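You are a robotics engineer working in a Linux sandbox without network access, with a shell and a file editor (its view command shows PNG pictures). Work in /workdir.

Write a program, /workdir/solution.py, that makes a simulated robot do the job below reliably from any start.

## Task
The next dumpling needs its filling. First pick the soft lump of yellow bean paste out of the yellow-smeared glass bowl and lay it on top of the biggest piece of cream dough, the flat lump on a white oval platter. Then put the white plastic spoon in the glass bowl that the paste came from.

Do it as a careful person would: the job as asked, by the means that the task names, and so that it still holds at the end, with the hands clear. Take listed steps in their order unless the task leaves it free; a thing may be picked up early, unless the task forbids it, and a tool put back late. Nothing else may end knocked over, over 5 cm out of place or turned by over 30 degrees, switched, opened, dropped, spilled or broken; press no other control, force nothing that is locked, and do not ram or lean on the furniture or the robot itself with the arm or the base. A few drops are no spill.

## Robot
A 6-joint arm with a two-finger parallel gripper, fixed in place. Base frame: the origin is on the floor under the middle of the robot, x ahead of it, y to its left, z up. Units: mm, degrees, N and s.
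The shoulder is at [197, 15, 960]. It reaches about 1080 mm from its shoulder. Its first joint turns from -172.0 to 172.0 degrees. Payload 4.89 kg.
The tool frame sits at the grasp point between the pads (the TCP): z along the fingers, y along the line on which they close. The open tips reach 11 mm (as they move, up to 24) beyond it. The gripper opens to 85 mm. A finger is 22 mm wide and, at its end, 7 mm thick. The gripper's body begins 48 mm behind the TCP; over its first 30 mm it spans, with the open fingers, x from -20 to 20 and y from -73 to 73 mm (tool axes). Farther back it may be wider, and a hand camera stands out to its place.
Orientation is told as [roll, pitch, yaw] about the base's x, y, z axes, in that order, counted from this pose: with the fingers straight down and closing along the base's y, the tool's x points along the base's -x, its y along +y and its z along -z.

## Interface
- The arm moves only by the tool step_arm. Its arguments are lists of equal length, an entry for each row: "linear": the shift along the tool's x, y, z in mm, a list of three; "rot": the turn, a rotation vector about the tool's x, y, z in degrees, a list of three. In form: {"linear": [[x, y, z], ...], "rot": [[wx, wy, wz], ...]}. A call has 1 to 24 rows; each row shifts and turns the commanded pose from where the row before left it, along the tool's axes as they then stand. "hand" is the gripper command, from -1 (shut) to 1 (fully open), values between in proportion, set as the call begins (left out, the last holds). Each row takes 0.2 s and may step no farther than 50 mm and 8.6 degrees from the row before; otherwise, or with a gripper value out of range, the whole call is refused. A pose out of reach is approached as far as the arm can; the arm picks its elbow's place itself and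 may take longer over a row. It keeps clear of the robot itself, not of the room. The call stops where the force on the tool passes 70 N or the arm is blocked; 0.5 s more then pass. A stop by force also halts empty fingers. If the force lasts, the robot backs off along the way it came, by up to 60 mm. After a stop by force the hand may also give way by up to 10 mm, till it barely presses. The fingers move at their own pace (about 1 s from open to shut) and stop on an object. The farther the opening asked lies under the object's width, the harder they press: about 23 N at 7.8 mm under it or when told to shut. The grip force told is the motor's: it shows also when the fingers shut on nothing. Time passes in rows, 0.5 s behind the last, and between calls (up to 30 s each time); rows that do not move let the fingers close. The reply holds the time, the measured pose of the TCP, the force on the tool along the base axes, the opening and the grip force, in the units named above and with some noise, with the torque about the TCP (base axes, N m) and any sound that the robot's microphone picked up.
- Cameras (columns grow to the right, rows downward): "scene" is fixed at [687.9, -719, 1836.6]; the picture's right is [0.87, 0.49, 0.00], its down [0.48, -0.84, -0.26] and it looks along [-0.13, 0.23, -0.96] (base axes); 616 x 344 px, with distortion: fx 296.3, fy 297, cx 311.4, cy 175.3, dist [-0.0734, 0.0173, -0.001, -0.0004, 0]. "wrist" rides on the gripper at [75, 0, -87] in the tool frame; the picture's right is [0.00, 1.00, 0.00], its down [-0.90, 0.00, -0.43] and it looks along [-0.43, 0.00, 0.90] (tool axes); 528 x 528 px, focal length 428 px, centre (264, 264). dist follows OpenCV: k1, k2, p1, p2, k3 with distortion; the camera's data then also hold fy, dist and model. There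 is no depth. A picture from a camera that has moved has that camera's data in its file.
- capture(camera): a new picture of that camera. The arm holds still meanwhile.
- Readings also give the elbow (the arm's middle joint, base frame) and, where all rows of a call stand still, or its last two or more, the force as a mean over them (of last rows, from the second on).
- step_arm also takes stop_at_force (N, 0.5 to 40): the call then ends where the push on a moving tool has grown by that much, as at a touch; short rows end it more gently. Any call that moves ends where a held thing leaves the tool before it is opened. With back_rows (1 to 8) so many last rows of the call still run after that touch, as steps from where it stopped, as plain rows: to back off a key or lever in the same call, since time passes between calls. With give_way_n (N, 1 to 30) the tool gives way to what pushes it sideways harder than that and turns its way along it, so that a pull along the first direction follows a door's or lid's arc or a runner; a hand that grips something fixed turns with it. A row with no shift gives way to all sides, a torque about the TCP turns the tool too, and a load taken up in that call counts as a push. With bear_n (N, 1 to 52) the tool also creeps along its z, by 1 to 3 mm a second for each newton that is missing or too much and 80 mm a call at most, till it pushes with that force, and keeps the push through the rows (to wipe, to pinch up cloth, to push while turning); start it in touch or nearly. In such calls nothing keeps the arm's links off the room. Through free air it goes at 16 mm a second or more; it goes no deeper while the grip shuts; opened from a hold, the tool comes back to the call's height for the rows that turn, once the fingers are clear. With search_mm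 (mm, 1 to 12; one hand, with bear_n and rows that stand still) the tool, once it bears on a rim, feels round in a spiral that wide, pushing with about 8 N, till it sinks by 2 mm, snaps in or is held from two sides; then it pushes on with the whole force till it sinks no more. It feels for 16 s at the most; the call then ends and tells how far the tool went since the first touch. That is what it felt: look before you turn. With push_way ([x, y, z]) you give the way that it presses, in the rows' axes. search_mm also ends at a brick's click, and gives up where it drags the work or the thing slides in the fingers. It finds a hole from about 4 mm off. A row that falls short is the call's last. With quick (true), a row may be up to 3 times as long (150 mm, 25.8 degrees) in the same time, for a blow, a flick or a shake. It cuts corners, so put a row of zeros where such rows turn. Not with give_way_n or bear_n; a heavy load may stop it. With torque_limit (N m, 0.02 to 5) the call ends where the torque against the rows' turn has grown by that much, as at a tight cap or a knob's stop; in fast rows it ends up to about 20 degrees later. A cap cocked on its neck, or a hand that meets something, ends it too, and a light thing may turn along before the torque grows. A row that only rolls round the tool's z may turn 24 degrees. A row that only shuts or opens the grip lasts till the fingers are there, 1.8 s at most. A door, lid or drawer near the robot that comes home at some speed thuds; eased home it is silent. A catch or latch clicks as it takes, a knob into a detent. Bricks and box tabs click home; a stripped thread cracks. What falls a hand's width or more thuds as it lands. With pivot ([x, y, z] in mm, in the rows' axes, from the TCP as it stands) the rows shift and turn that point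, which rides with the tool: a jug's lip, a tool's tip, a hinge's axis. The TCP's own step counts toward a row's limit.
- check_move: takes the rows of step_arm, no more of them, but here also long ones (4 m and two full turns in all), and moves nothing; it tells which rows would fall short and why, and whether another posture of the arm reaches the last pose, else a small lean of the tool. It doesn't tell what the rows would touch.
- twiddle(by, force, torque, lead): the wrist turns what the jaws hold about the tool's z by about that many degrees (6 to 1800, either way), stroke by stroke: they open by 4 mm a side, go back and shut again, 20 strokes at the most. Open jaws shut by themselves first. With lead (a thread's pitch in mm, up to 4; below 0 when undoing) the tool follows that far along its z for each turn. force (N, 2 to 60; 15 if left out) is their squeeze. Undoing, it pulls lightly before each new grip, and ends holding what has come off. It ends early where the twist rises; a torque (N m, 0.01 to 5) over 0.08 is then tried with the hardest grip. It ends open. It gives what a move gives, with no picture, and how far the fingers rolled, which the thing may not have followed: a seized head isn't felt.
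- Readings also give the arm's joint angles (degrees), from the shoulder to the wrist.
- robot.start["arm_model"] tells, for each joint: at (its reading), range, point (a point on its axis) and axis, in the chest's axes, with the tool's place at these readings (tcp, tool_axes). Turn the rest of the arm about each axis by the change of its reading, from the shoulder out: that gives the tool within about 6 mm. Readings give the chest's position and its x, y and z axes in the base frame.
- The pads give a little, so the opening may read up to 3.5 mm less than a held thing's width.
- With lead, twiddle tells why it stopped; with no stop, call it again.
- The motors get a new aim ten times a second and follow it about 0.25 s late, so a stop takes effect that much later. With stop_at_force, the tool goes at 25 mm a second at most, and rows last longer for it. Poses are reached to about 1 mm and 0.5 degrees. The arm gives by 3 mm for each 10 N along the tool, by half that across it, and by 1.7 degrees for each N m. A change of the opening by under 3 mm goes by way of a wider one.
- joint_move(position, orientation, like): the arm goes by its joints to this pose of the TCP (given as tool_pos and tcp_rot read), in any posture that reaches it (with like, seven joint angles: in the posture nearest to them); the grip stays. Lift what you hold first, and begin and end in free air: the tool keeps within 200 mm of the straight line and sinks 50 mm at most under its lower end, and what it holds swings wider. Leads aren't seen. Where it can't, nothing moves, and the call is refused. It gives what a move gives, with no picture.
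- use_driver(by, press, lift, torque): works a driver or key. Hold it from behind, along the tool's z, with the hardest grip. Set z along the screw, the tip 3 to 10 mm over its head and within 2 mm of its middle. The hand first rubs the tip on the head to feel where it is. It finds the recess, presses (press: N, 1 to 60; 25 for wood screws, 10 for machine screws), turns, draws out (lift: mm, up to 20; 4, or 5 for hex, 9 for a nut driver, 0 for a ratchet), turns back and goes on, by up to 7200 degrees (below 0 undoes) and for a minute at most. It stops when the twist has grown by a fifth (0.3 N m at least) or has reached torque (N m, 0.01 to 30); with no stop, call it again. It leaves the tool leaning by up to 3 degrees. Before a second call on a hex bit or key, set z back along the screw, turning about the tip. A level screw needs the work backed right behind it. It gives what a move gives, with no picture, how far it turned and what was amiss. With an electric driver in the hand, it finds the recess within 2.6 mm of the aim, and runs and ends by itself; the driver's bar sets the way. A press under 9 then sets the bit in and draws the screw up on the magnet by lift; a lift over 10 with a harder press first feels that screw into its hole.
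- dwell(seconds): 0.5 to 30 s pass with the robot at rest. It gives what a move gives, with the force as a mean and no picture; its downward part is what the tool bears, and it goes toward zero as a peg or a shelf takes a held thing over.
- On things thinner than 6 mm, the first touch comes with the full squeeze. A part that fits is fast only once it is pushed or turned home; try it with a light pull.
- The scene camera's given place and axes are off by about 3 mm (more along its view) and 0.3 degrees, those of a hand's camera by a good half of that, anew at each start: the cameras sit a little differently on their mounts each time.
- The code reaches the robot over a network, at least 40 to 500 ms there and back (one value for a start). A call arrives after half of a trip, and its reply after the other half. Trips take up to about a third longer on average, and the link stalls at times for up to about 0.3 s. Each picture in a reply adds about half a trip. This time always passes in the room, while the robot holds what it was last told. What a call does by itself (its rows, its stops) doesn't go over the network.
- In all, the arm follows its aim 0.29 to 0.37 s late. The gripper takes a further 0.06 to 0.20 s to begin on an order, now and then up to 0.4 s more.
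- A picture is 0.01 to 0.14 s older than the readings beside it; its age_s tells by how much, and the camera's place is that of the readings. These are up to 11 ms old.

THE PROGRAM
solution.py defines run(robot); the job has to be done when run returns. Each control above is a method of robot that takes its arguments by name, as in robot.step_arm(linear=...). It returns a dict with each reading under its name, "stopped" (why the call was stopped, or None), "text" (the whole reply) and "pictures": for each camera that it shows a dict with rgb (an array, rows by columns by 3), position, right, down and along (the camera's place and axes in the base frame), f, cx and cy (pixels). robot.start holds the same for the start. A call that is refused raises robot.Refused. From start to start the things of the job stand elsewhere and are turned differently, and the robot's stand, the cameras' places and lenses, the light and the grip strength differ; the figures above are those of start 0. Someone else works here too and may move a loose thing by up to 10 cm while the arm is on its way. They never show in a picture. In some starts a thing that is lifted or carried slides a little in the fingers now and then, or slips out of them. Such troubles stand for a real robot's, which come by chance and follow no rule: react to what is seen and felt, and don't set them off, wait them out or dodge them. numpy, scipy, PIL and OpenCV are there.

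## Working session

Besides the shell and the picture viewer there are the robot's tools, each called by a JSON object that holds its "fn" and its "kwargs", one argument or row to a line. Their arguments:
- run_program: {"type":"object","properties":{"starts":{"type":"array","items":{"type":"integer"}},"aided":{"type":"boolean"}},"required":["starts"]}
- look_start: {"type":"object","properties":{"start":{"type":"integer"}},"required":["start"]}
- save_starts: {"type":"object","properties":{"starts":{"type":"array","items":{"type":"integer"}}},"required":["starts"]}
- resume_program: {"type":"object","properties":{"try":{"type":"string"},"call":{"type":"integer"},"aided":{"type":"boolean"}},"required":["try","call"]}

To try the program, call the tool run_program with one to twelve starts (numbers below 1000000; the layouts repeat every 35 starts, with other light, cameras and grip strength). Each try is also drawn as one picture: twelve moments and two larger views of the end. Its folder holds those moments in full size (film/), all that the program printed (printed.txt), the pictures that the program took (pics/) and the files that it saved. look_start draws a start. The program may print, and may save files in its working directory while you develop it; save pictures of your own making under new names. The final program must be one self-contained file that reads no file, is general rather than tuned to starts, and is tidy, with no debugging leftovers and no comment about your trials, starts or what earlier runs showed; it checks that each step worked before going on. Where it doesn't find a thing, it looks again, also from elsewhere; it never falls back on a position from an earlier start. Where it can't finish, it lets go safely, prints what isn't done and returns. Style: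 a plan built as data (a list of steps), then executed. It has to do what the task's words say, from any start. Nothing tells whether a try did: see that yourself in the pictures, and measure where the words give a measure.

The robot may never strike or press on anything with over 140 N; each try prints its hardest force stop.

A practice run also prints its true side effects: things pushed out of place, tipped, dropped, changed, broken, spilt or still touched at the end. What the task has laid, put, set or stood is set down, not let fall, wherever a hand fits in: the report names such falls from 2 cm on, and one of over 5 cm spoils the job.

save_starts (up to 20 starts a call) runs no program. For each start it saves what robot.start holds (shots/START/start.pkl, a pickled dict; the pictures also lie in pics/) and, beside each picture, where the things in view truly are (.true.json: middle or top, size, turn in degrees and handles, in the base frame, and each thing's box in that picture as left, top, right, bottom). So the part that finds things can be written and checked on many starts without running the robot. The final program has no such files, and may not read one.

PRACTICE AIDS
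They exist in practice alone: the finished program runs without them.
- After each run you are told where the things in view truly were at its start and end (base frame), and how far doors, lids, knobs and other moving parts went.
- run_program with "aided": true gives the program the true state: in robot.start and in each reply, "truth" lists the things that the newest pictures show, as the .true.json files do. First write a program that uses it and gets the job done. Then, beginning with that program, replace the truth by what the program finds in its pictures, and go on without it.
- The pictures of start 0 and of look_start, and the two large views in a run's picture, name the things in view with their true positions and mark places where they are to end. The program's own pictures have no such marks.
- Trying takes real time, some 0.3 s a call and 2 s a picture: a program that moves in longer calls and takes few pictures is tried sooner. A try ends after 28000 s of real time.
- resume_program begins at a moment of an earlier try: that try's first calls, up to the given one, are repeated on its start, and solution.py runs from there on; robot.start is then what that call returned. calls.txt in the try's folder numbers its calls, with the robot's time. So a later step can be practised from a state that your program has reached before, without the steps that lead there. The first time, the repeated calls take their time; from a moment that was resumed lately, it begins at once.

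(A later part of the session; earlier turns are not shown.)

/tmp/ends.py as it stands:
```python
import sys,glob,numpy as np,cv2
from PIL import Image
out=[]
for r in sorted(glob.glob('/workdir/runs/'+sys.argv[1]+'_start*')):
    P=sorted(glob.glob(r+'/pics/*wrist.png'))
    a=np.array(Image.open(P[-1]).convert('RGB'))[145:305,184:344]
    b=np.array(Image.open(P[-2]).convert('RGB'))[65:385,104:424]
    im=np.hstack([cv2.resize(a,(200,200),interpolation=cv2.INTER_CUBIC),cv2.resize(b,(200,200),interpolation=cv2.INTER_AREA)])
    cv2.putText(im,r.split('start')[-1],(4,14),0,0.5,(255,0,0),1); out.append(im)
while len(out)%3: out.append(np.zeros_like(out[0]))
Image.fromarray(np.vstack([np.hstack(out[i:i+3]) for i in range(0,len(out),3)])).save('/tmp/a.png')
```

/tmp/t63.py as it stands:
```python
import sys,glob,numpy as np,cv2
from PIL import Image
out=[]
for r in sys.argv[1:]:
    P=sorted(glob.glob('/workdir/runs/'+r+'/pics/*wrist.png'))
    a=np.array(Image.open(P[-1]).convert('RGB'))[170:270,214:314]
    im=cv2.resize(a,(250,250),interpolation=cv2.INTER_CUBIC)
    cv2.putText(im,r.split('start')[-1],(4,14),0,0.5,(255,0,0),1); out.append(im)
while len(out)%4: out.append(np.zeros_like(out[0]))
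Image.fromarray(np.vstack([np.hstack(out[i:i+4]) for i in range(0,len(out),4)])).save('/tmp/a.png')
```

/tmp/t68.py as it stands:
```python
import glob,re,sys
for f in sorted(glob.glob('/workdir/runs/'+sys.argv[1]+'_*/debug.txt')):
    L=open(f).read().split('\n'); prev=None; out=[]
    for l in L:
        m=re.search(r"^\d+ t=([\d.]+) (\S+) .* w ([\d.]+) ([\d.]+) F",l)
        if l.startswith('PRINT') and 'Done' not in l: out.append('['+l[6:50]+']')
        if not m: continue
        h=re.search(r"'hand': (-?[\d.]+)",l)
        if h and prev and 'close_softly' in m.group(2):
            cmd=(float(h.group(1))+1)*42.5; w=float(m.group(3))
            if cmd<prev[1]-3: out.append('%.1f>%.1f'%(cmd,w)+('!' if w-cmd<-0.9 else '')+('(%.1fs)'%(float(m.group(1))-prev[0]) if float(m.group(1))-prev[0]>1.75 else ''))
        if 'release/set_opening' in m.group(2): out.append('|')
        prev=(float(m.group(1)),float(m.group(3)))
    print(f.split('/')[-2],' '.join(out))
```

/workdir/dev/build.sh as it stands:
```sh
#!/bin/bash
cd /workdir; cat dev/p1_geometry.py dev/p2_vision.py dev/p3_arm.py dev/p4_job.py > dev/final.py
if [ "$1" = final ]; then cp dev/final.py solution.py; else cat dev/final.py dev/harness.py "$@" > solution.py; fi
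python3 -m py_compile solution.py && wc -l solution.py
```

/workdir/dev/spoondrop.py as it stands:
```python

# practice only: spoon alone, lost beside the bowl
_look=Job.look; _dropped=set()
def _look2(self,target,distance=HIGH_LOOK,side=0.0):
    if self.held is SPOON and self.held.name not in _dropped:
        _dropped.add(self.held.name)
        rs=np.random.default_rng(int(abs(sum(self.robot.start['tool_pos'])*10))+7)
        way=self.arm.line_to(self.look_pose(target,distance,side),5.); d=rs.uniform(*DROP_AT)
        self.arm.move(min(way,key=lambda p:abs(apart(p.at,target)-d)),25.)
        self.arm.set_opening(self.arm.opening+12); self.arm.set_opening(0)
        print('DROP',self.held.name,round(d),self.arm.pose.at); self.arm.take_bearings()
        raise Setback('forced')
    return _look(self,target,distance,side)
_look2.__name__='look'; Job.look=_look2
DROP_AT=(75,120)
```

{"fn": "run_program", "kwargs": {
  "starts": [181,126,4,183,152,180,169,165,160,185],
  "aided": true
}}

```text
start 181: the program ran to its end; ended at 67 s after 33 calls; force stops 0; side effects: none; picture: runs/093_start181/film.png
truly, at the start (base frame, mm): bean paste lump middle [671.0, -560.0, 805.0]; dough lump middle [677.0, -277.0, 810.0]; plastic spoon middle [788.0, -298.0, 823.0], turned -174.0 degrees; glass paste bowl middle [541.0, -689.0, 832.0], turned -142.0 degrees; leaf shred middle [512.0, -459.0, 801.0]; leaf shred middle [518.0, -468.0, 801.0]; dough piece middle [706.0, -280.0, 811.0]; dough piece middle [713.0, -298.0, 811.0]; oval platter middle [723.0, -323.0, 818.0], turned -150.0 degrees; untied leaf parcel middle [739.0, -410.0, 811.0]; untied leaf parcel middle [771.0, -380.0, 810.0]
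truly, at the end (base frame, mm): bean paste lump middle [675.0, -277.0, 821.0]; dough lump middle [677.0, -277.0, 810.0]; plastic spoon middle [788.0, -298.0, 823.0], turned -174.0 degrees; glass paste bowl middle [541.0, -689.0, 832.0], turned -142.0 degrees; dough piece middle [706.0, -280.0, 811.0]; dough piece middle [713.0, -298.0, 811.0]; oval platter middle [723.0, -323.0, 818.0], turned -150.0 degrees; untied leaf parcel middle [771.0, -380.0, 810.0]; untied leaf parcel middle [739.0, -410.0, 811.0]; leaf shred middle [518.0, -468.0, 801.0]; rice bowl middle [978.0, -452.0, 826.0], turned -135.0 degrees; tied leaf parcel middle [1018.0, -185.0, 810.0]; tied leaf parcel middle [1029.0, -218.0, 813.0]; leaf tie middle [1048.0, -260.0, 817.0]; glass oil bowl middle [921.0, -579.0, 832.0], turned -135.0 degrees
truly, parts that move: top island drawer unit drawer slides from 0 (shut) to 475 (open) mm: 0 at the start, 0 to 0 on the way, 0 at the end
Done: the paste lies on the dough and the spoon in the paste bowl.

start 126: the program ran to its end; ended at 67 s after 33 calls; force stops 0; side effects: none; picture: runs/093_start126/film.png
truly, at the start (base frame, mm): bean paste lump middle [741.0, -489.0, 805.0]; dough lump middle [748.0, -207.0, 810.0]; plastic spoon middle [859.0, -227.0, 823.0], turned -174.0 degrees; glass paste bowl middle [693.0, -711.0, 832.0], turned -86.0 degrees
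truly, at the end (base frame, mm): bean paste lump middle [745.0, -208.0, 821.0]; dough lump middle [748.0, -207.0, 810.0]; plastic spoon middle [859.0, -227.0, 823.0], turned -174.0 degrees; glass paste bowl middle [693.0, -711.0, 832.0], turned -86.0 degrees; dough piece middle [776.0, -209.0, 811.0]; dough piece middle [784.0, -228.0, 811.0]; oval platter middle [793.0, -252.0, 818.0], turned -150.0 degrees; untied leaf parcel middle [842.0, -309.0, 810.0]; untied leaf parcel middle [810.0, -339.0, 811.0]; rice bowl middle [1049.0, -381.0, 826.0], turned -135.0 degrees; tied leaf parcel middle [1089.0, -115.0, 810.0]; tied leaf parcel middle [1099.0, -147.0, 813.0]; leaf tie middle [1119.0, -189.0, 817.0]; glass oil bowl middle [992.0, -508.0, 832.0], turned -135.0 degrees
truly, parts that move: top island drawer unit drawer slides from 0 (shut) to 475 (open) mm: 0 at the start, 0 to 0 on the way, 0 at the end
Done: the paste lies on the dough and the spoon in the paste bowl.

start 4: the program ran to its end; ended at 73 s after 33 calls; force stops 0; side effects: none; picture: runs/093_start4/film.png
truly, at the start (base frame, mm): bean paste lump middle [741.0, -489.0, 805.0]; dough lump middle [748.0, -207.0, 810.0]; plastic spoon middle [859.0, -227.0, 823.0], turned -174.0 degrees; glass paste bowl middle [677.0, -679.0, 832.0], turned -88.0 degrees; leaf shred middle [583.0, -388.0, 801.0]; leaf shred middle [588.0, -397.0, 801.0]; dinner plate middle [368.0, -749.0, 812.0], turned -135.0 degrees
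truly, at the end (base frame, mm): bean paste lump middle [747.0, -207.0, 821.0]; dough lump middle [748.0, -207.0, 810.0]; plastic spoon middle [859.0, -227.0, 823.0], turned -174.0 degrees; glass paste bowl middle [677.0, -679.0, 832.0], turned -88.0 degrees; dough piece middle [776.0, -209.0, 811.0]; dough piece middle [784.0, -228.0, 811.0]; oval platter middle [793.0, -252.0, 818.0], turned -150.0 degrees; untied leaf parcel middle [842.0, -309.0, 810.0]; untied leaf parcel middle [810.0, -339.0, 811.0]; rice bowl middle [1049.0, -381.0, 826.0], turned -135.0 degrees; glass oil bowl middle [992.0, -508.0, 832.0], turned -135.0 degrees
truly, parts that move: top island drawer unit drawer slides from 0 (shut) to 475 (open) mm: 0 at the start, 0 to 0 on the way, 0 at the end
Done: the paste lies on the dough and the spoon in the paste bowl.

start 183: the program ran to its end; ended at 104 s after 57 calls; force stops 0; side effects: none; picture: runs/093_start183/film.png
truly, at the start (base frame, mm): bean paste lump middle [706.0, -595.0, 805.0]; dough lump middle [712.0, -313.0, 810.0]; plastic spoon middle [824.0, -334.0, 823.0], turned -174.0 degrees; glass paste bowl middle [615.0, -672.0, 832.0], turned 162.0 degrees
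truly, at the end (base frame, mm): bean paste lump middle [712.0, -314.0, 821.0]; dough lump middle [712.0, -313.0, 810.0]; plastic spoon middle [824.0, -334.0, 823.0], turned -174.0 degrees; glass paste bowl middle [615.0, -672.0, 832.0], turned 162.0 degrees; dough piece middle [741.0, -315.0, 811.0]; dough piece middle [749.0, -334.0, 811.0]; oval platter middle [758.0, -358.0, 818.0], turned -150.0 degrees; untied leaf parcel middle [806.0, -416.0, 810.0]; untied leaf parcel middle [775.0, -445.0, 811.0]; rice bowl middle [1013.0, -487.0, 826.0], turned -135.0 degrees; glass oil bowl middle [956.0, -614.0, 832.0], turned -135.0 degrees; tied leaf parcel middle [1091.0, -224.0, 810.0]
truly, parts that move: top island drawer unit drawer slides from 0 (shut) to 475 (open) mm: 0 at the start, 0 to 0 on the way, 0 at the end
Done: the paste lies on the dough and the spoon in the paste bowl.

start 152: the program ran to its end; ended at 191 s after 83 calls; force stops 0; side effects: none; picture: runs/093_start152/film.png
truly, at the start (base frame, mm): bean paste lump middle [706.0, -595.0, 805.0]; dough lump middle [712.0, -313.0, 810.0]; plastic spoon middle [824.0, -334.0, 823.0], turned -174.0 degrees; glass paste bowl middle [620.0, -657.0, 832.0], turned -3.0 degrees; dough piece middle [741.0, -315.0, 811.0]; dough piece middle [749.0, -334.0, 811.0]; oval platter middle [758.0, -358.0, 818.0], turned -150.0 degrees
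truly, at the end (base frame, mm): bean paste lump middle [711.0, -312.0, 821.0]; dough lump middle [712.0, -313.0, 810.0]; plastic spoon middle [824.0, -334.0, 823.0], turned -174.0 degrees; glass paste bowl middle [620.0, -657.0, 832.0], turned -3.0 degrees; dough piece middle [741.0, -315.0, 811.0]; dough piece middle [749.0, -334.0, 811.0]; oval platter middle [758.0, -358.0, 818.0], turned -150.0 degrees; untied leaf parcel middle [806.0, -416.0, 810.0]; untied leaf parcel middle [775.0, -445.0, 811.0]; rice bowl middle [1013.0, -487.0, 826.0], turned -135.0 degrees; tied leaf parcel middle [1054.0, -221.0, 810.0]; tied leaf parcel middle [1064.0, -253.0, 813.0]; leaf tie middle [1083.0, -296.0, 817.0]; glass oil bowl middle [956.0, -614.0, 832.0], turned -135.0 degrees; tied leaf parcel middle [1091.0, -224.0, 810.0]
truly, parts that move: top island drawer unit drawer slides from 0 (shut) to 475 (open) mm: 0 at the start, 0 to 0 on the way, 0 at the end
Done: the paste lies on the dough and the spoon in the paste bowl.

start 180: the program ran to its end; ended at 72 s after 37 calls; force stops 0; side effects: none; picture: runs/093_start180/film.png
truly, at the start (base frame, mm): bean paste lump middle [706.0, -595.0, 805.0]; dough lump middle [712.0, -313.0, 810.0]; plastic spoon middle [824.0, -334.0, 823.0], turned -174.0 degrees; glass paste bowl middle [672.0, -719.0, 832.0], turned -42.0 degrees; dough piece middle [741.0, -316.0, 811.0]; dough piece middle [749.0, -334.0, 811.0]; oval platter middle [758.0, -358.0, 818.0], turned -151.0 degrees; untied leaf parcel middle [775.0, -445.0, 811.0]
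truly, at the end (base frame, mm): bean paste lump middle [710.0, -313.0, 821.0]; dough lump middle [712.0, -313.0, 810.0]; plastic spoon middle [824.0, -334.0, 823.0], turned -174.0 degrees; glass paste bowl middle [672.0, -719.0, 832.0], turned -42.0 degrees; dough piece middle [741.0, -316.0, 811.0]; dough piece middle [749.0, -334.0, 811.0]; oval platter middle [758.0, -358.0, 818.0], turned -151.0 degrees; untied leaf parcel middle [806.0, -416.0, 810.0]; untied leaf parcel middle [775.0, -445.0, 811.0]; rice bowl middle [1013.0, -487.0, 826.0], turned -135.0 degrees; tied leaf parcel middle [1054.0, -221.0, 810.0]; tied leaf parcel middle [1064.0, -253.0, 813.0]; leaf tie middle [1083.0, -296.0, 817.0]; glass oil bowl middle [956.0, -615.0, 832.0], turned -135.0 degrees
truly, parts that move: top island drawer unit drawer slides from 0 (shut) to 475 (open) mm: 0 at the start, 0 to 0 on the way, 0 at the end
Done: the paste lies on the dough and the spoon in the paste bowl.

start 169: the program ran to its end; ended at 73 s after 33 calls; force stops 0; side effects: none; picture: runs/093_start169/film.png
truly, at the start (base frame, mm): bean paste lump middle [706.0, -525.0, 805.0]; dough lump middle [712.0, -242.0, 810.0]; plastic spoon middle [824.0, -263.0, 823.0], turned -174.0 degrees; glass paste bowl middle [629.0, -701.0, 832.0], turned -52.0 degrees; dough piece middle [741.0, -245.0, 811.0]; dough piece middle [749.0, -263.0, 811.0]; oval platter middle [758.0, -288.0, 818.0], turned -151.0 degrees
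truly, at the end (base frame, mm): bean paste lump middle [711.0, -244.0, 821.0]; dough lump middle [712.0, -242.0, 810.0]; plastic spoon middle [824.0, -263.0, 823.0], turned -174.0 degrees; glass paste bowl middle [629.0, -701.0, 832.0], turned -52.0 degrees; dough piece middle [741.0, -245.0, 811.0]; dough piece middle [749.0, -263.0, 811.0]; oval platter middle [758.0, -288.0, 818.0], turned -151.0 degrees; untied leaf parcel middle [806.0, -345.0, 810.0]; untied leaf parcel middle [775.0, -375.0, 811.0]; rice bowl middle [1013.0, -417.0, 826.0], turned -135.0 degrees; glass oil bowl middle [956.0, -544.0, 832.0], turned -135.0 degrees
truly, parts that move: top island drawer unit drawer slides from 0 (shut) to 475 (open) mm: 0 at the start, 0 to 0 on the way, 0 at the end
Done: the paste lies on the dough and the spoon in the paste bowl.

start 165: the program ran to its end; ended at 72 s after 33 calls; force stops 0; side effects: none; picture: runs/093_start165/film.png
truly, at the start (base frame, mm): bean paste lump middle [741.0, -560.0, 805.0]; dough lump middle [748.0, -277.0, 810.0]; plastic spoon middle [859.0, -298.0, 823.0], turned -174.0 degrees; glass paste bowl middle [726.0, -695.0, 832.0], turned 82.0 degrees; leaf shred middle [583.0, -459.0, 801.0]; leaf shred middle [588.0, -468.0, 801.0]
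truly, at the end (base frame, mm): bean paste lump middle [746.0, -279.0, 821.0]; dough lump middle [748.0, -277.0, 810.0]; plastic spoon middle [859.0, -298.0, 823.0], turned -174.0 degrees; glass paste bowl middle [726.0, -695.0, 832.0], turned 82.0 degrees; dough piece middle [776.0, -280.0, 811.0]; dough piece middle [784.0, -298.0, 811.0]; oval platter middle [793.0, -323.0, 818.0], turned -150.0 degrees; untied leaf parcel middle [842.0, -380.0, 810.0]; untied leaf parcel middle [810.0, -410.0, 811.0]; tied leaf parcel middle [1089.0, -185.0, 810.0]; glass oil bowl middle [992.0, -579.0, 832.0], turned -135.0 degrees
truly, parts that move: top island drawer unit drawer slides from 0 (shut) to 475 (open) mm: 0 at the start, 0 to 0 on the way, 0 at the end
Done: the paste lies on the dough and the spoon in the paste bowl.

start 160: the program ran to its end; ended at 107 s after 55 calls; force stops 0; side effects: none; picture: runs/093_start160/film.png
truly, at the start (base frame, mm): bean paste lump middle [706.0, -524.0, 805.0]; dough lump middle [712.0, -242.0, 810.0]; plastic spoon middle [824.0, -263.0, 823.0], turned -174.0 degrees; glass paste bowl middle [670.0, -621.0, 832.0], turned -136.0 degrees; leaf shred middle [547.0, -424.0, 801.0]; leaf shred middle [553.0, -433.0, 801.0]
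truly, at the end (base frame, mm): bean paste lump middle [711.0, -244.0, 821.0]; dough lump middle [712.0, -242.0, 810.0]; plastic spoon middle [824.0, -263.0, 823.0], turned -174.0 degrees; glass paste bowl middle [670.0, -621.0, 832.0], turned -136.0 degrees; dough piece middle [741.0, -245.0, 811.0]; dough piece middle [749.0, -263.0, 811.0]; oval platter middle [758.0, -288.0, 818.0], turned -150.0 degrees; untied leaf parcel middle [806.0, -345.0, 810.0]; untied leaf parcel middle [775.0, -374.0, 811.0]; rice bowl middle [1013.0, -417.0, 826.0], turned -135.0 degrees; tied leaf parcel middle [1054.0, -150.0, 810.0]; tied leaf parcel middle [1064.0, -182.0, 813.0]; leaf tie middle [1083.0, -225.0, 817.0]; glass oil bowl middle [956.0, -544.0, 832.0], turned -135.0 degrees
truly, parts that move: top island drawer unit drawer slides from 0 (shut) to 475 (open) mm: 0 at the start, 0 to 0 on the way, 0 at the end
Done: the paste lies on the dough and the spoon in the paste bowl.

start 185: the program ran to its end; ended at 112 s after 57 calls; force stops 0; side effects: none; picture: runs/093_start185/film.png
truly, at the start (base frame, mm): bean paste lump middle [671.0, -489.0, 805.0]; dough lump middle [677.0, -207.0, 810.0]; plastic spoon middle [788.0, -227.0, 823.0], turned -174.0 degrees; glass paste bowl middle [575.0, -539.0, 832.0], turned 18.0 degrees; dough piece middle [706.0, -209.0, 811.0]; dough piece middle [713.0, -228.0, 811.0]; oval platter middle [723.0, -252.0, 818.0], turned -150.0 degrees; untied leaf parcel middle [739.0, -339.0, 811.0]; untied leaf parcel middle [771.0, -309.0, 810.0]
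truly, at the end (base frame, mm): bean paste lump middle [675.0, -206.0, 821.0]; dough lump middle [677.0, -207.0, 810.0]; plastic spoon middle [788.0, -227.0, 823.0], turned -174.0 degrees; glass paste bowl middle [575.0, -539.0, 832.0], turned 18.0 degrees; dough piece middle [706.0, -209.0, 811.0]; dough piece middle [713.0, -228.0, 811.0]; oval platter middle [723.0, -252.0, 818.0], turned -150.0 degrees; untied leaf parcel middle [771.0, -309.0, 810.0]; untied leaf parcel middle [739.0, -339.0, 811.0]; rice bowl middle [978.0, -381.0, 826.0], turned -135.0 degrees; leaf tie middle [1048.0, -189.0, 817.0]; glass oil bowl middle [921.0, -508.0, 832.0], turned -135.0 degrees
Done: the paste lies on the dough and the spoon in the paste bowl.
```

```bash
cd /workdir; python3 /tmp/t68.py 093; python3 /tmp/t63.py $(cd runs; ls -d 093_*); grep "choose\|TRUE bean" runs/093_start152/debug.txt | cut -c1-150
```

```text
093_start126 19.5>20.3 19.1>19.5 18.7>19.1 |
093_start152 34.0>34.3 32.3>32.3(6.0s) 30.6>30.3 30.2>30.6(2.0s) 29.7>30.4 | 29.3>29.5 27.6>27.3 25.9>25.5(5.9s) 25.5>25.5(6.0s) 25.1>24.7(6.0s) | 21.2>20.7 20.8>21.1 20.4>20.4 |
093_start160 32.7>32.2 30.6>30.2 30.6>30.4 30.2>29.7 | 19.5>19.4 19.1>18.6 18.7>19.0 |
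093_start165 20.0>19.6 19.5>19.7(5.9s) 19.1>18.7 |
093_start169 19.5>19.6 19.1>18.6 18.7>19.1 |
093_start180 23.0>23.0 21.2>20.8 19.5>20.0 19.1>18.7(5.8s) 18.7>19.4 |
093_start181 20.0>20.0 19.5>19.1 19.1>19.1 |
093_start183 34.4>34.4 32.3>32.3 30.6>30.4 30.2>30.4 29.7>29.5 | 20.0>19.5 19.5>19.9 19.1>18.6 |
093_start185 34.9>35.2 33.1>33.3 31.4>31.2(5.7s) 31.0>31.6 30.6>30.5 | 20.0>20.4 19.5>19.6 19.1>19.8 |
093_start4 19.5>19.1 19.1>19.1 18.7>18.4(5.9s) |
      TRUE bean paste lump [706.0, -595.0, 805.0] None None
       choose (53.6, (array([ 710.1, -593. ,  825.3]), 232.0, 20.0), 46.9, 29.79456952758429, 'counter', 799.0)
       choose (28.0, (array([ 709.9, -595.6,  823.1]), 216.0, 0.0), 41.7, 24.915222610260365, 'counter', 799.9)
      TRUE bean paste lump [737.0, -563.0, 806.0] None None
       choose (0.4, (array([ 739.6, -562.5,  824.9]), 306.0, 0.0), 34.7, 20.488297584076566, 'counter', 799.9)
      TRUE bean paste lump [739.0, -561.0, 882.0] None None
      TRUE bean paste lump [756.0, -329.0, 865.0] None None
       choose (2.5, (array([ 712.8, -313.3,  842.9]), -15.3, -0.1), 29.4, None, 'counter', 799.9)
      TRUE bean paste lump [711.0, -312.0, 861.0] None None
      TRUE bean paste lump [711.0, -312.0, 821.0] None None
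```

View /tmp/a.png

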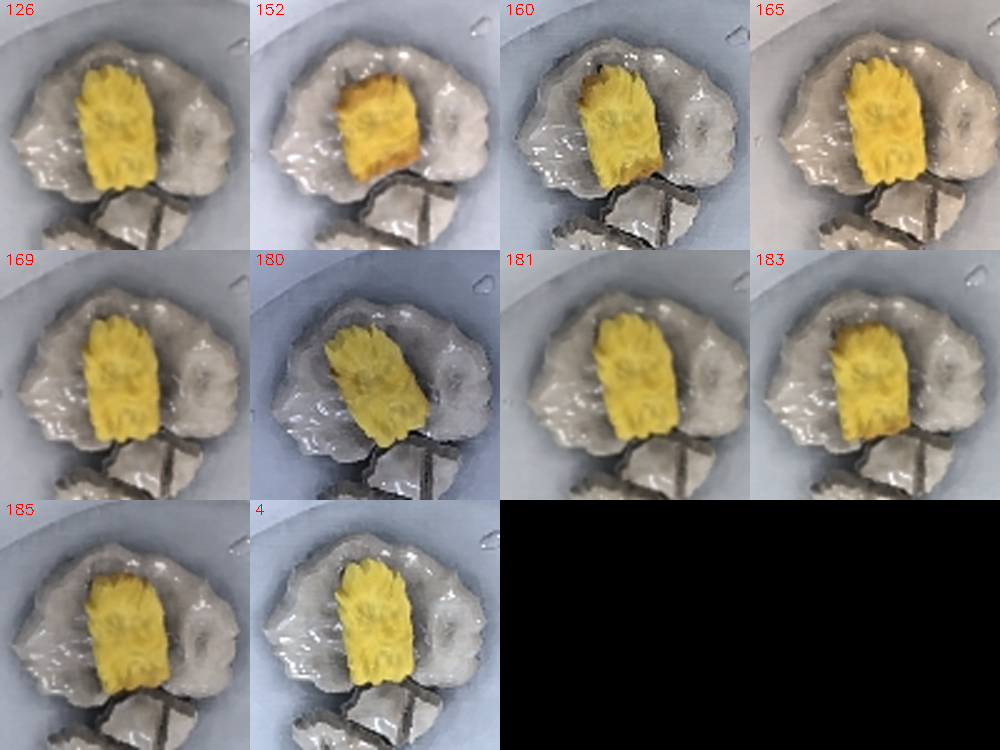

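```bash
cd /workdir; dev/build.sh dev/spoondrop.py
```

```text
1297 solution.py
```

{"fn": "run_program", "kwargs": {
  "starts": [15,2,20,25],
  "aided": true
}}

```text
start 15: the program ran to its end; ended at 279 s after 118 calls; force stops 0; side effects: none; picture: runs/094_start15/film.png
truly, at the start (base frame, mm): bean paste lump middle [741.0, -489.0, 805.0]; dough lump middle [748.0, -207.0, 810.0]; plastic spoon middle [859.0, -227.0, 823.0], turned -174.0 degrees; glass paste bowl middle [677.0, -602.0, 832.0], turned 70.0 degrees; dinner plate middle [368.0, -749.0, 812.0], turned -135.0 degrees; tongs middle [205.0, -891.0, 815.0], turned -43.0 degrees; leaf shred middle [583.0, -388.0, 801.0]; leaf shred middle [588.0, -397.0, 801.0]
truly, at the end (base frame, mm): bean paste lump middle [748.0, -208.0, 821.0]; dough lump middle [748.0, -207.0, 810.0]; plastic spoon middle [692.0, -617.0, 833.0], turned 136.0 degrees; glass paste bowl middle [679.0, -604.0, 832.0], turned 70.0 degrees; dough piece middle [776.0, -209.0, 811.0]; dough piece middle [784.0, -228.0, 811.0]; oval platter middle [793.0, -252.0, 818.0], turned -150.0 degrees; untied leaf parcel middle [842.0, -309.0, 810.0]; untied leaf parcel middle [810.0, -339.0, 811.0]; rice bowl middle [1049.0, -381.0, 826.0], turned -135.0 degrees; glass oil bowl middle [992.0, -508.0, 832.0], turned -135.0 degrees
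DROP spoon 106 [ 730.  -511.5  935.6]
put spoon: forced
put spoon: the spoon is not in the hand
grip spoon: the arm fell short of its aim
Done: the paste lies on the dough and the spoon in the paste bowl.

start 2: the program ran to its end; ended at 179 s after 96 calls; force stops 0; side effects: none; picture: runs/094_start2/film.png
truly, at the start (base frame, mm): bean paste lump middle [777.0, -524.0, 805.0]; dough lump middle [783.0, -242.0, 810.0]; plastic spoon middle [894.0, -263.0, 823.0], turned -174.0 degrees; glass paste bowl middle [697.0, -717.0, 832.0], turned -106.0 degrees
truly, at the end (base frame, mm): bean paste lump middle [784.0, -243.0, 821.0]; dough lump middle [783.0, -242.0, 810.0]; plastic spoon middle [707.0, -720.0, 831.0], turned 133.0 degrees; glass paste bowl middle [697.0, -717.0, 832.0], turned -106.0 degrees; dough piece middle [812.0, -245.0, 811.0]; dough piece middle [820.0, -263.0, 811.0]; oval platter middle [829.0, -287.0, 818.0], turned -151.0 degrees; untied leaf parcel middle [877.0, -345.0, 810.0]; untied leaf parcel middle [845.0, -374.0, 811.0]; rice bowl middle [1084.0, -417.0, 826.0], turned -135.0 degrees; tied leaf parcel middle [1125.0, -150.0, 810.0]; tied leaf parcel middle [1135.0, -182.0, 813.0]; leaf tie middle [1154.0, -225.0, 817.0]; glass oil bowl middle [1027.0, -544.0, 832.0], turned -135.0 degrees
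truly, parts that move: top island drawer unit drawer slides from 0 (shut) to 475 (open) mm: 0 at the start, 0 to 0 on the way, 0 at the end
DROP spoon 99 [ 732.4 -625.5  937. ]
put spoon: forced
put spoon: the spoon is not in the hand
grip spoon: the spoon lay too near a dish to be gripped
Done: the paste lies on the dough and the spoon in the paste bowl.

start 20: the program ran to its end; ended at 234 s after 119 calls; force stops 0; side effects: none; picture: runs/094_start20/film.png
truly, at the start (base frame, mm): bean paste lump middle [706.0, -525.0, 805.0]; dough lump middle [712.0, -242.0, 810.0]; plastic spoon middle [824.0, -263.0, 823.0], turned -174.0 degrees; glass paste bowl middle [670.0, -621.0, 832.0], turned -136.0 degrees; dough piece middle [741.0, -245.0, 811.0]; dough piece middle [749.0, -263.0, 811.0]; oval platter middle [758.0, -288.0, 818.0], turned -151.0 degrees
truly, at the end (base frame, mm): bean paste lump middle [711.0, -242.0, 821.0]; dough lump middle [712.0, -242.0, 810.0]; plastic spoon middle [682.0, -629.0, 837.0], turned 134.0 degrees; glass paste bowl middle [672.0, -622.0, 832.0], turned -137.0 degrees; dough piece middle [741.0, -245.0, 811.0]; dough piece middle [749.0, -263.0, 811.0]; oval platter middle [758.0, -288.0, 818.0], turned -151.0 degrees; untied leaf parcel middle [806.0, -345.0, 810.0]; untied leaf parcel middle [775.0, -375.0, 811.0]; rice bowl middle [1013.0, -417.0, 826.0], turned -135.0 degrees; glass oil bowl middle [956.0, -544.0, 832.0], turned -135.0 degrees
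truly, parts that move: top island drawer unit drawer slides from 0 (shut) to 475 (open) mm: 0 at the start, 0 to 0 on the way, 0 at the end
DROP spoon 95 [ 716.3 -540.5  934.3]
put spoon: forced
put spoon: the spoon is not in the hand
grip spoon: the fingers did not close on the handle
Done: the paste lies on the dough and the spoon in the paste bowl.

start 25: the program ran to its end; ended at 181 s after 96 calls; force stops 0; side effects: none; picture: runs/094_start25/film.png
truly, at the start (base frame, mm): bean paste lump middle [741.0, -560.0, 805.0]; dough lump middle [748.0, -277.0, 810.0]; plastic spoon middle [859.0, -298.0, 823.0], turned -174.0 degrees; glass paste bowl middle [726.0, -695.0, 832.0], turned 82.0 degrees; dough piece middle [776.0, -280.0, 811.0]; dough piece middle [784.0, -298.0, 811.0]; oval platter middle [793.0, -323.0, 818.0], turned -150.0 degrees
truly, at the end (base frame, mm): bean paste lump middle [746.0, -278.0, 821.0]; dough lump middle [748.0, -277.0, 810.0]; plastic spoon middle [736.0, -705.0, 832.0], turned 134.0 degrees; glass paste bowl middle [727.0, -696.0, 832.0], turned 82.0 degrees; dough piece middle [776.0, -280.0, 811.0]; dough piece middle [784.0, -298.0, 811.0]; oval platter middle [793.0, -323.0, 818.0], turned -150.0 degrees; untied leaf parcel middle [842.0, -380.0, 810.0]; untied leaf parcel middle [810.0, -410.0, 811.0]; leaf shred middle [583.0, -459.0, 801.0]; leaf shred middle [588.0, -468.0, 801.0]; rice bowl middle [1049.0, -452.0, 826.0], turned -135.0 degrees; tied leaf parcel middle [1089.0, -185.0, 810.0]; tied leaf parcel middle [1099.0, -218.0, 813.0]; leaf tie middle [1119.0, -260.0, 817.0]; glass oil bowl middle [992.0, -579.0, 832.0], turned -135.0 degrees
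truly, parts that move: top island drawer unit drawer slides from 0 (shut) to 475 (open) mm: 0 at the start, 0 to 0 on the way, 0 at the end
DROP spoon 117 [ 754.6 -579.5  937.3]
put spoon: forced
put spoon: the spoon is not in the hand
grip spoon: the spoon lay too near a dish to be gripped
Done: the paste lies on the dough and the spoon in the paste bowl.
```

```bash
cd /workdir; grep -B9 -A2 "fell short" runs/094_start15/debug.txt | cut -c1-210; echo; grep -A60 "PRINT DROP" runs/094_start20/debug.txt | grep "TRUE plastic\|PRINT\|choose\|lower\b.*$" | grep -v "feel/send" | cut -c1-160; grep "TRUE plastic" runs/094_start20/debug.txt | tail -4; python3 /tmp/ends.py 094
```

```text
       choose (-63.4, (array([ 707.6, -497.9,  833.4]), 285.0, 42.0), 0.0, None, 'counter', 800.2)
84 t=196.2 grip_spoon/drag_spoon/hover/set_opening 1 {'hand': -1.0} [767.7, -452.8, 1016.2] [0.0, 2.0, -37.3] w 0.0 26.5 F [-0.7, -0.6, 0.1]  
85 t=199.5 grip_spoon/drag_spoon/hover/move/send 11 {} [683.3, -410.1, 945.6] [0.0, -42.1, -74.8] w 0.0 25.8 F [-0.1, 0.5, -0.5]  
86 t=204.3 grip_spoon/drag_spoon/hover/feel/send 19 {'stop_at_force': 4.0} [699.5, -465.9, 882.3] [-0.1, -42.1, -74.7] w 0.0 26.1 F [0.4, -0.4, 0.7]  
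87 PIC 20 wrist grip_spoon/drag_spoon/hover/view_of
88 t=208.4 grip_spoon/drag_spoon/lower/feel/send 12 {'stop_at_force': 3.0} [707.0, -498.1, 845.5] [-0.1, -42.1, -74.7] w 0.0 26.0 F [-0.3, -0.6, -1.0]  
89 t=211.8 grip_spoon/drag_spoon/lower/feel/send 19 {'stop_at_force': 2.0} [707.5, -498.0, 827.4] [-0.1, -42.1, -74.8] w 0.0 24.8 F [-1.2, -0.4, 0.3] stopped in row 12: the force on the tool changed by as much 
       lower -6.0302073022622835
90 t=215.9 grip_spoon/drag_spoon/move/send 15 {'bear_n': 2.0} [694.8, -446.1, 826.5] [0.5, -43.4, -75.3] w 0.0 25.1 F [2.3, -7.4, 17.9]  
PRINT grip spoon: the arm fell short of its aim
91 t=219.2 grip_spoon/rise/move/send 11 {} [665.4, -338.2, 938.7] [-0.8, -42.1, -74.7] w 0.0 25.5 F [0.8, 0.0, -0.2]  
92 t=222.4 grip_spoon/uncover_spoon/look_past_glass/look/travel/move/send 11 {} [792.0, -393.9, 1001.3] [0.2, 4.9, -36.1] w 0.0 25.6 F [0.0, 0.2, -0.1]  

PRINT DROP spoon 95 [ 716.3 -540.5  934.3]
PRINT put spoon: forced
PRINT put spoon: the spoon is not in the hand
      TRUE plastic spoon [733.0, -537.0, 805.0] -177.0 177
       choose (57.0, (array([ 786.8, -534.3,  819.6]), 3.4, 5.1), 28, None, 'counter', 800.0)
       lower 5.562079946541871
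PRINT grip spoon: the fingers did not close on the handle
      TRUE plastic spoon [733.0, -530.0, 805.0] -162.0 177
       choose (23.0, (array([ 754.1, -524.6,  820. ]), 18.3, -3.3), 28, None, 'counter', 800.0)
       lower 5.778967185778356
      TRUE plastic spoon [733.0, -537.0, 805.0] -177.0 177
      TRUE plastic spoon [733.0, -530.0, 805.0] -162.0 177
      TRUE plastic spoon [666.0, -616.0, 919.0] 135.0 172
      TRUE plastic spoon [682.0, -629.0, 837.0] 134.0 160
```

View /tmp/a.png

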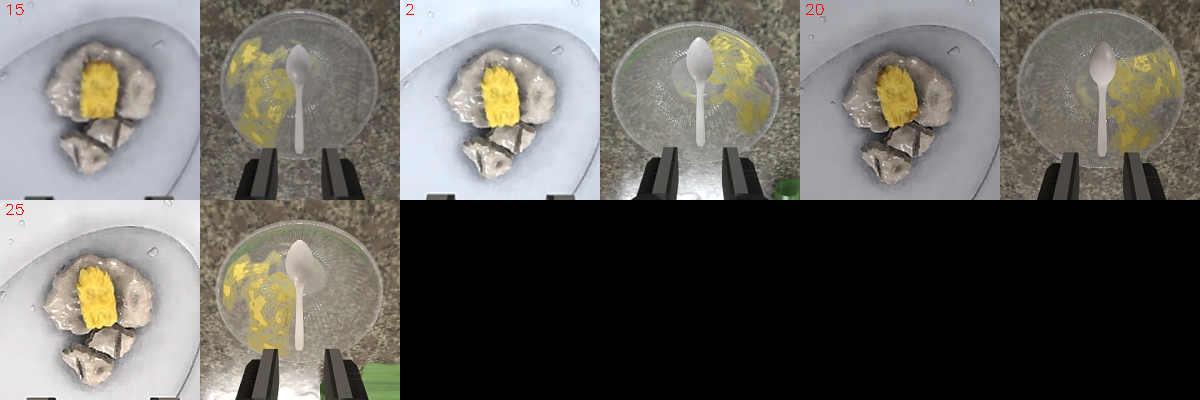

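```bash
cd /workdir; dev/build.sh final; cp solution.py dev/final_v5.py; diff dev/final_v4.py dev/final_v5.py; awk 'length>100{print FILENAME": "FNR": "length}' solution.py; grep -n "open(\|pickle\|truth\|print(" solution.py; md5sum solution.py
```

```text
1235 solution.py
646c646,647
<         first, *further = np.arange(opening, max(width - 1.5, opening + 0.1), 1.8)[::-1]
---
>         coarse = np.arange(opening + 0.8, max(width - 1.2, opening + 0.9), 1.8)[::-1]
>         first, *further = *coarse, opening + 0.4, opening
649c650
<             if self.opening > stroke + 0.7:
---
>             if self.opening > stroke - 0.4:
1223:            print(f"{step.name}: {setback}")
1229:        print("Done: the paste lies on the dough and the spoon in the paste bowl.")
1234:        print(f"leaving: {setback}")
1235:    print("Not done: " + "; ".join(step.goal for step in PLAN[index:]))
95f2775143e4ce0ee4998a1da38ab56f  solution.py
```

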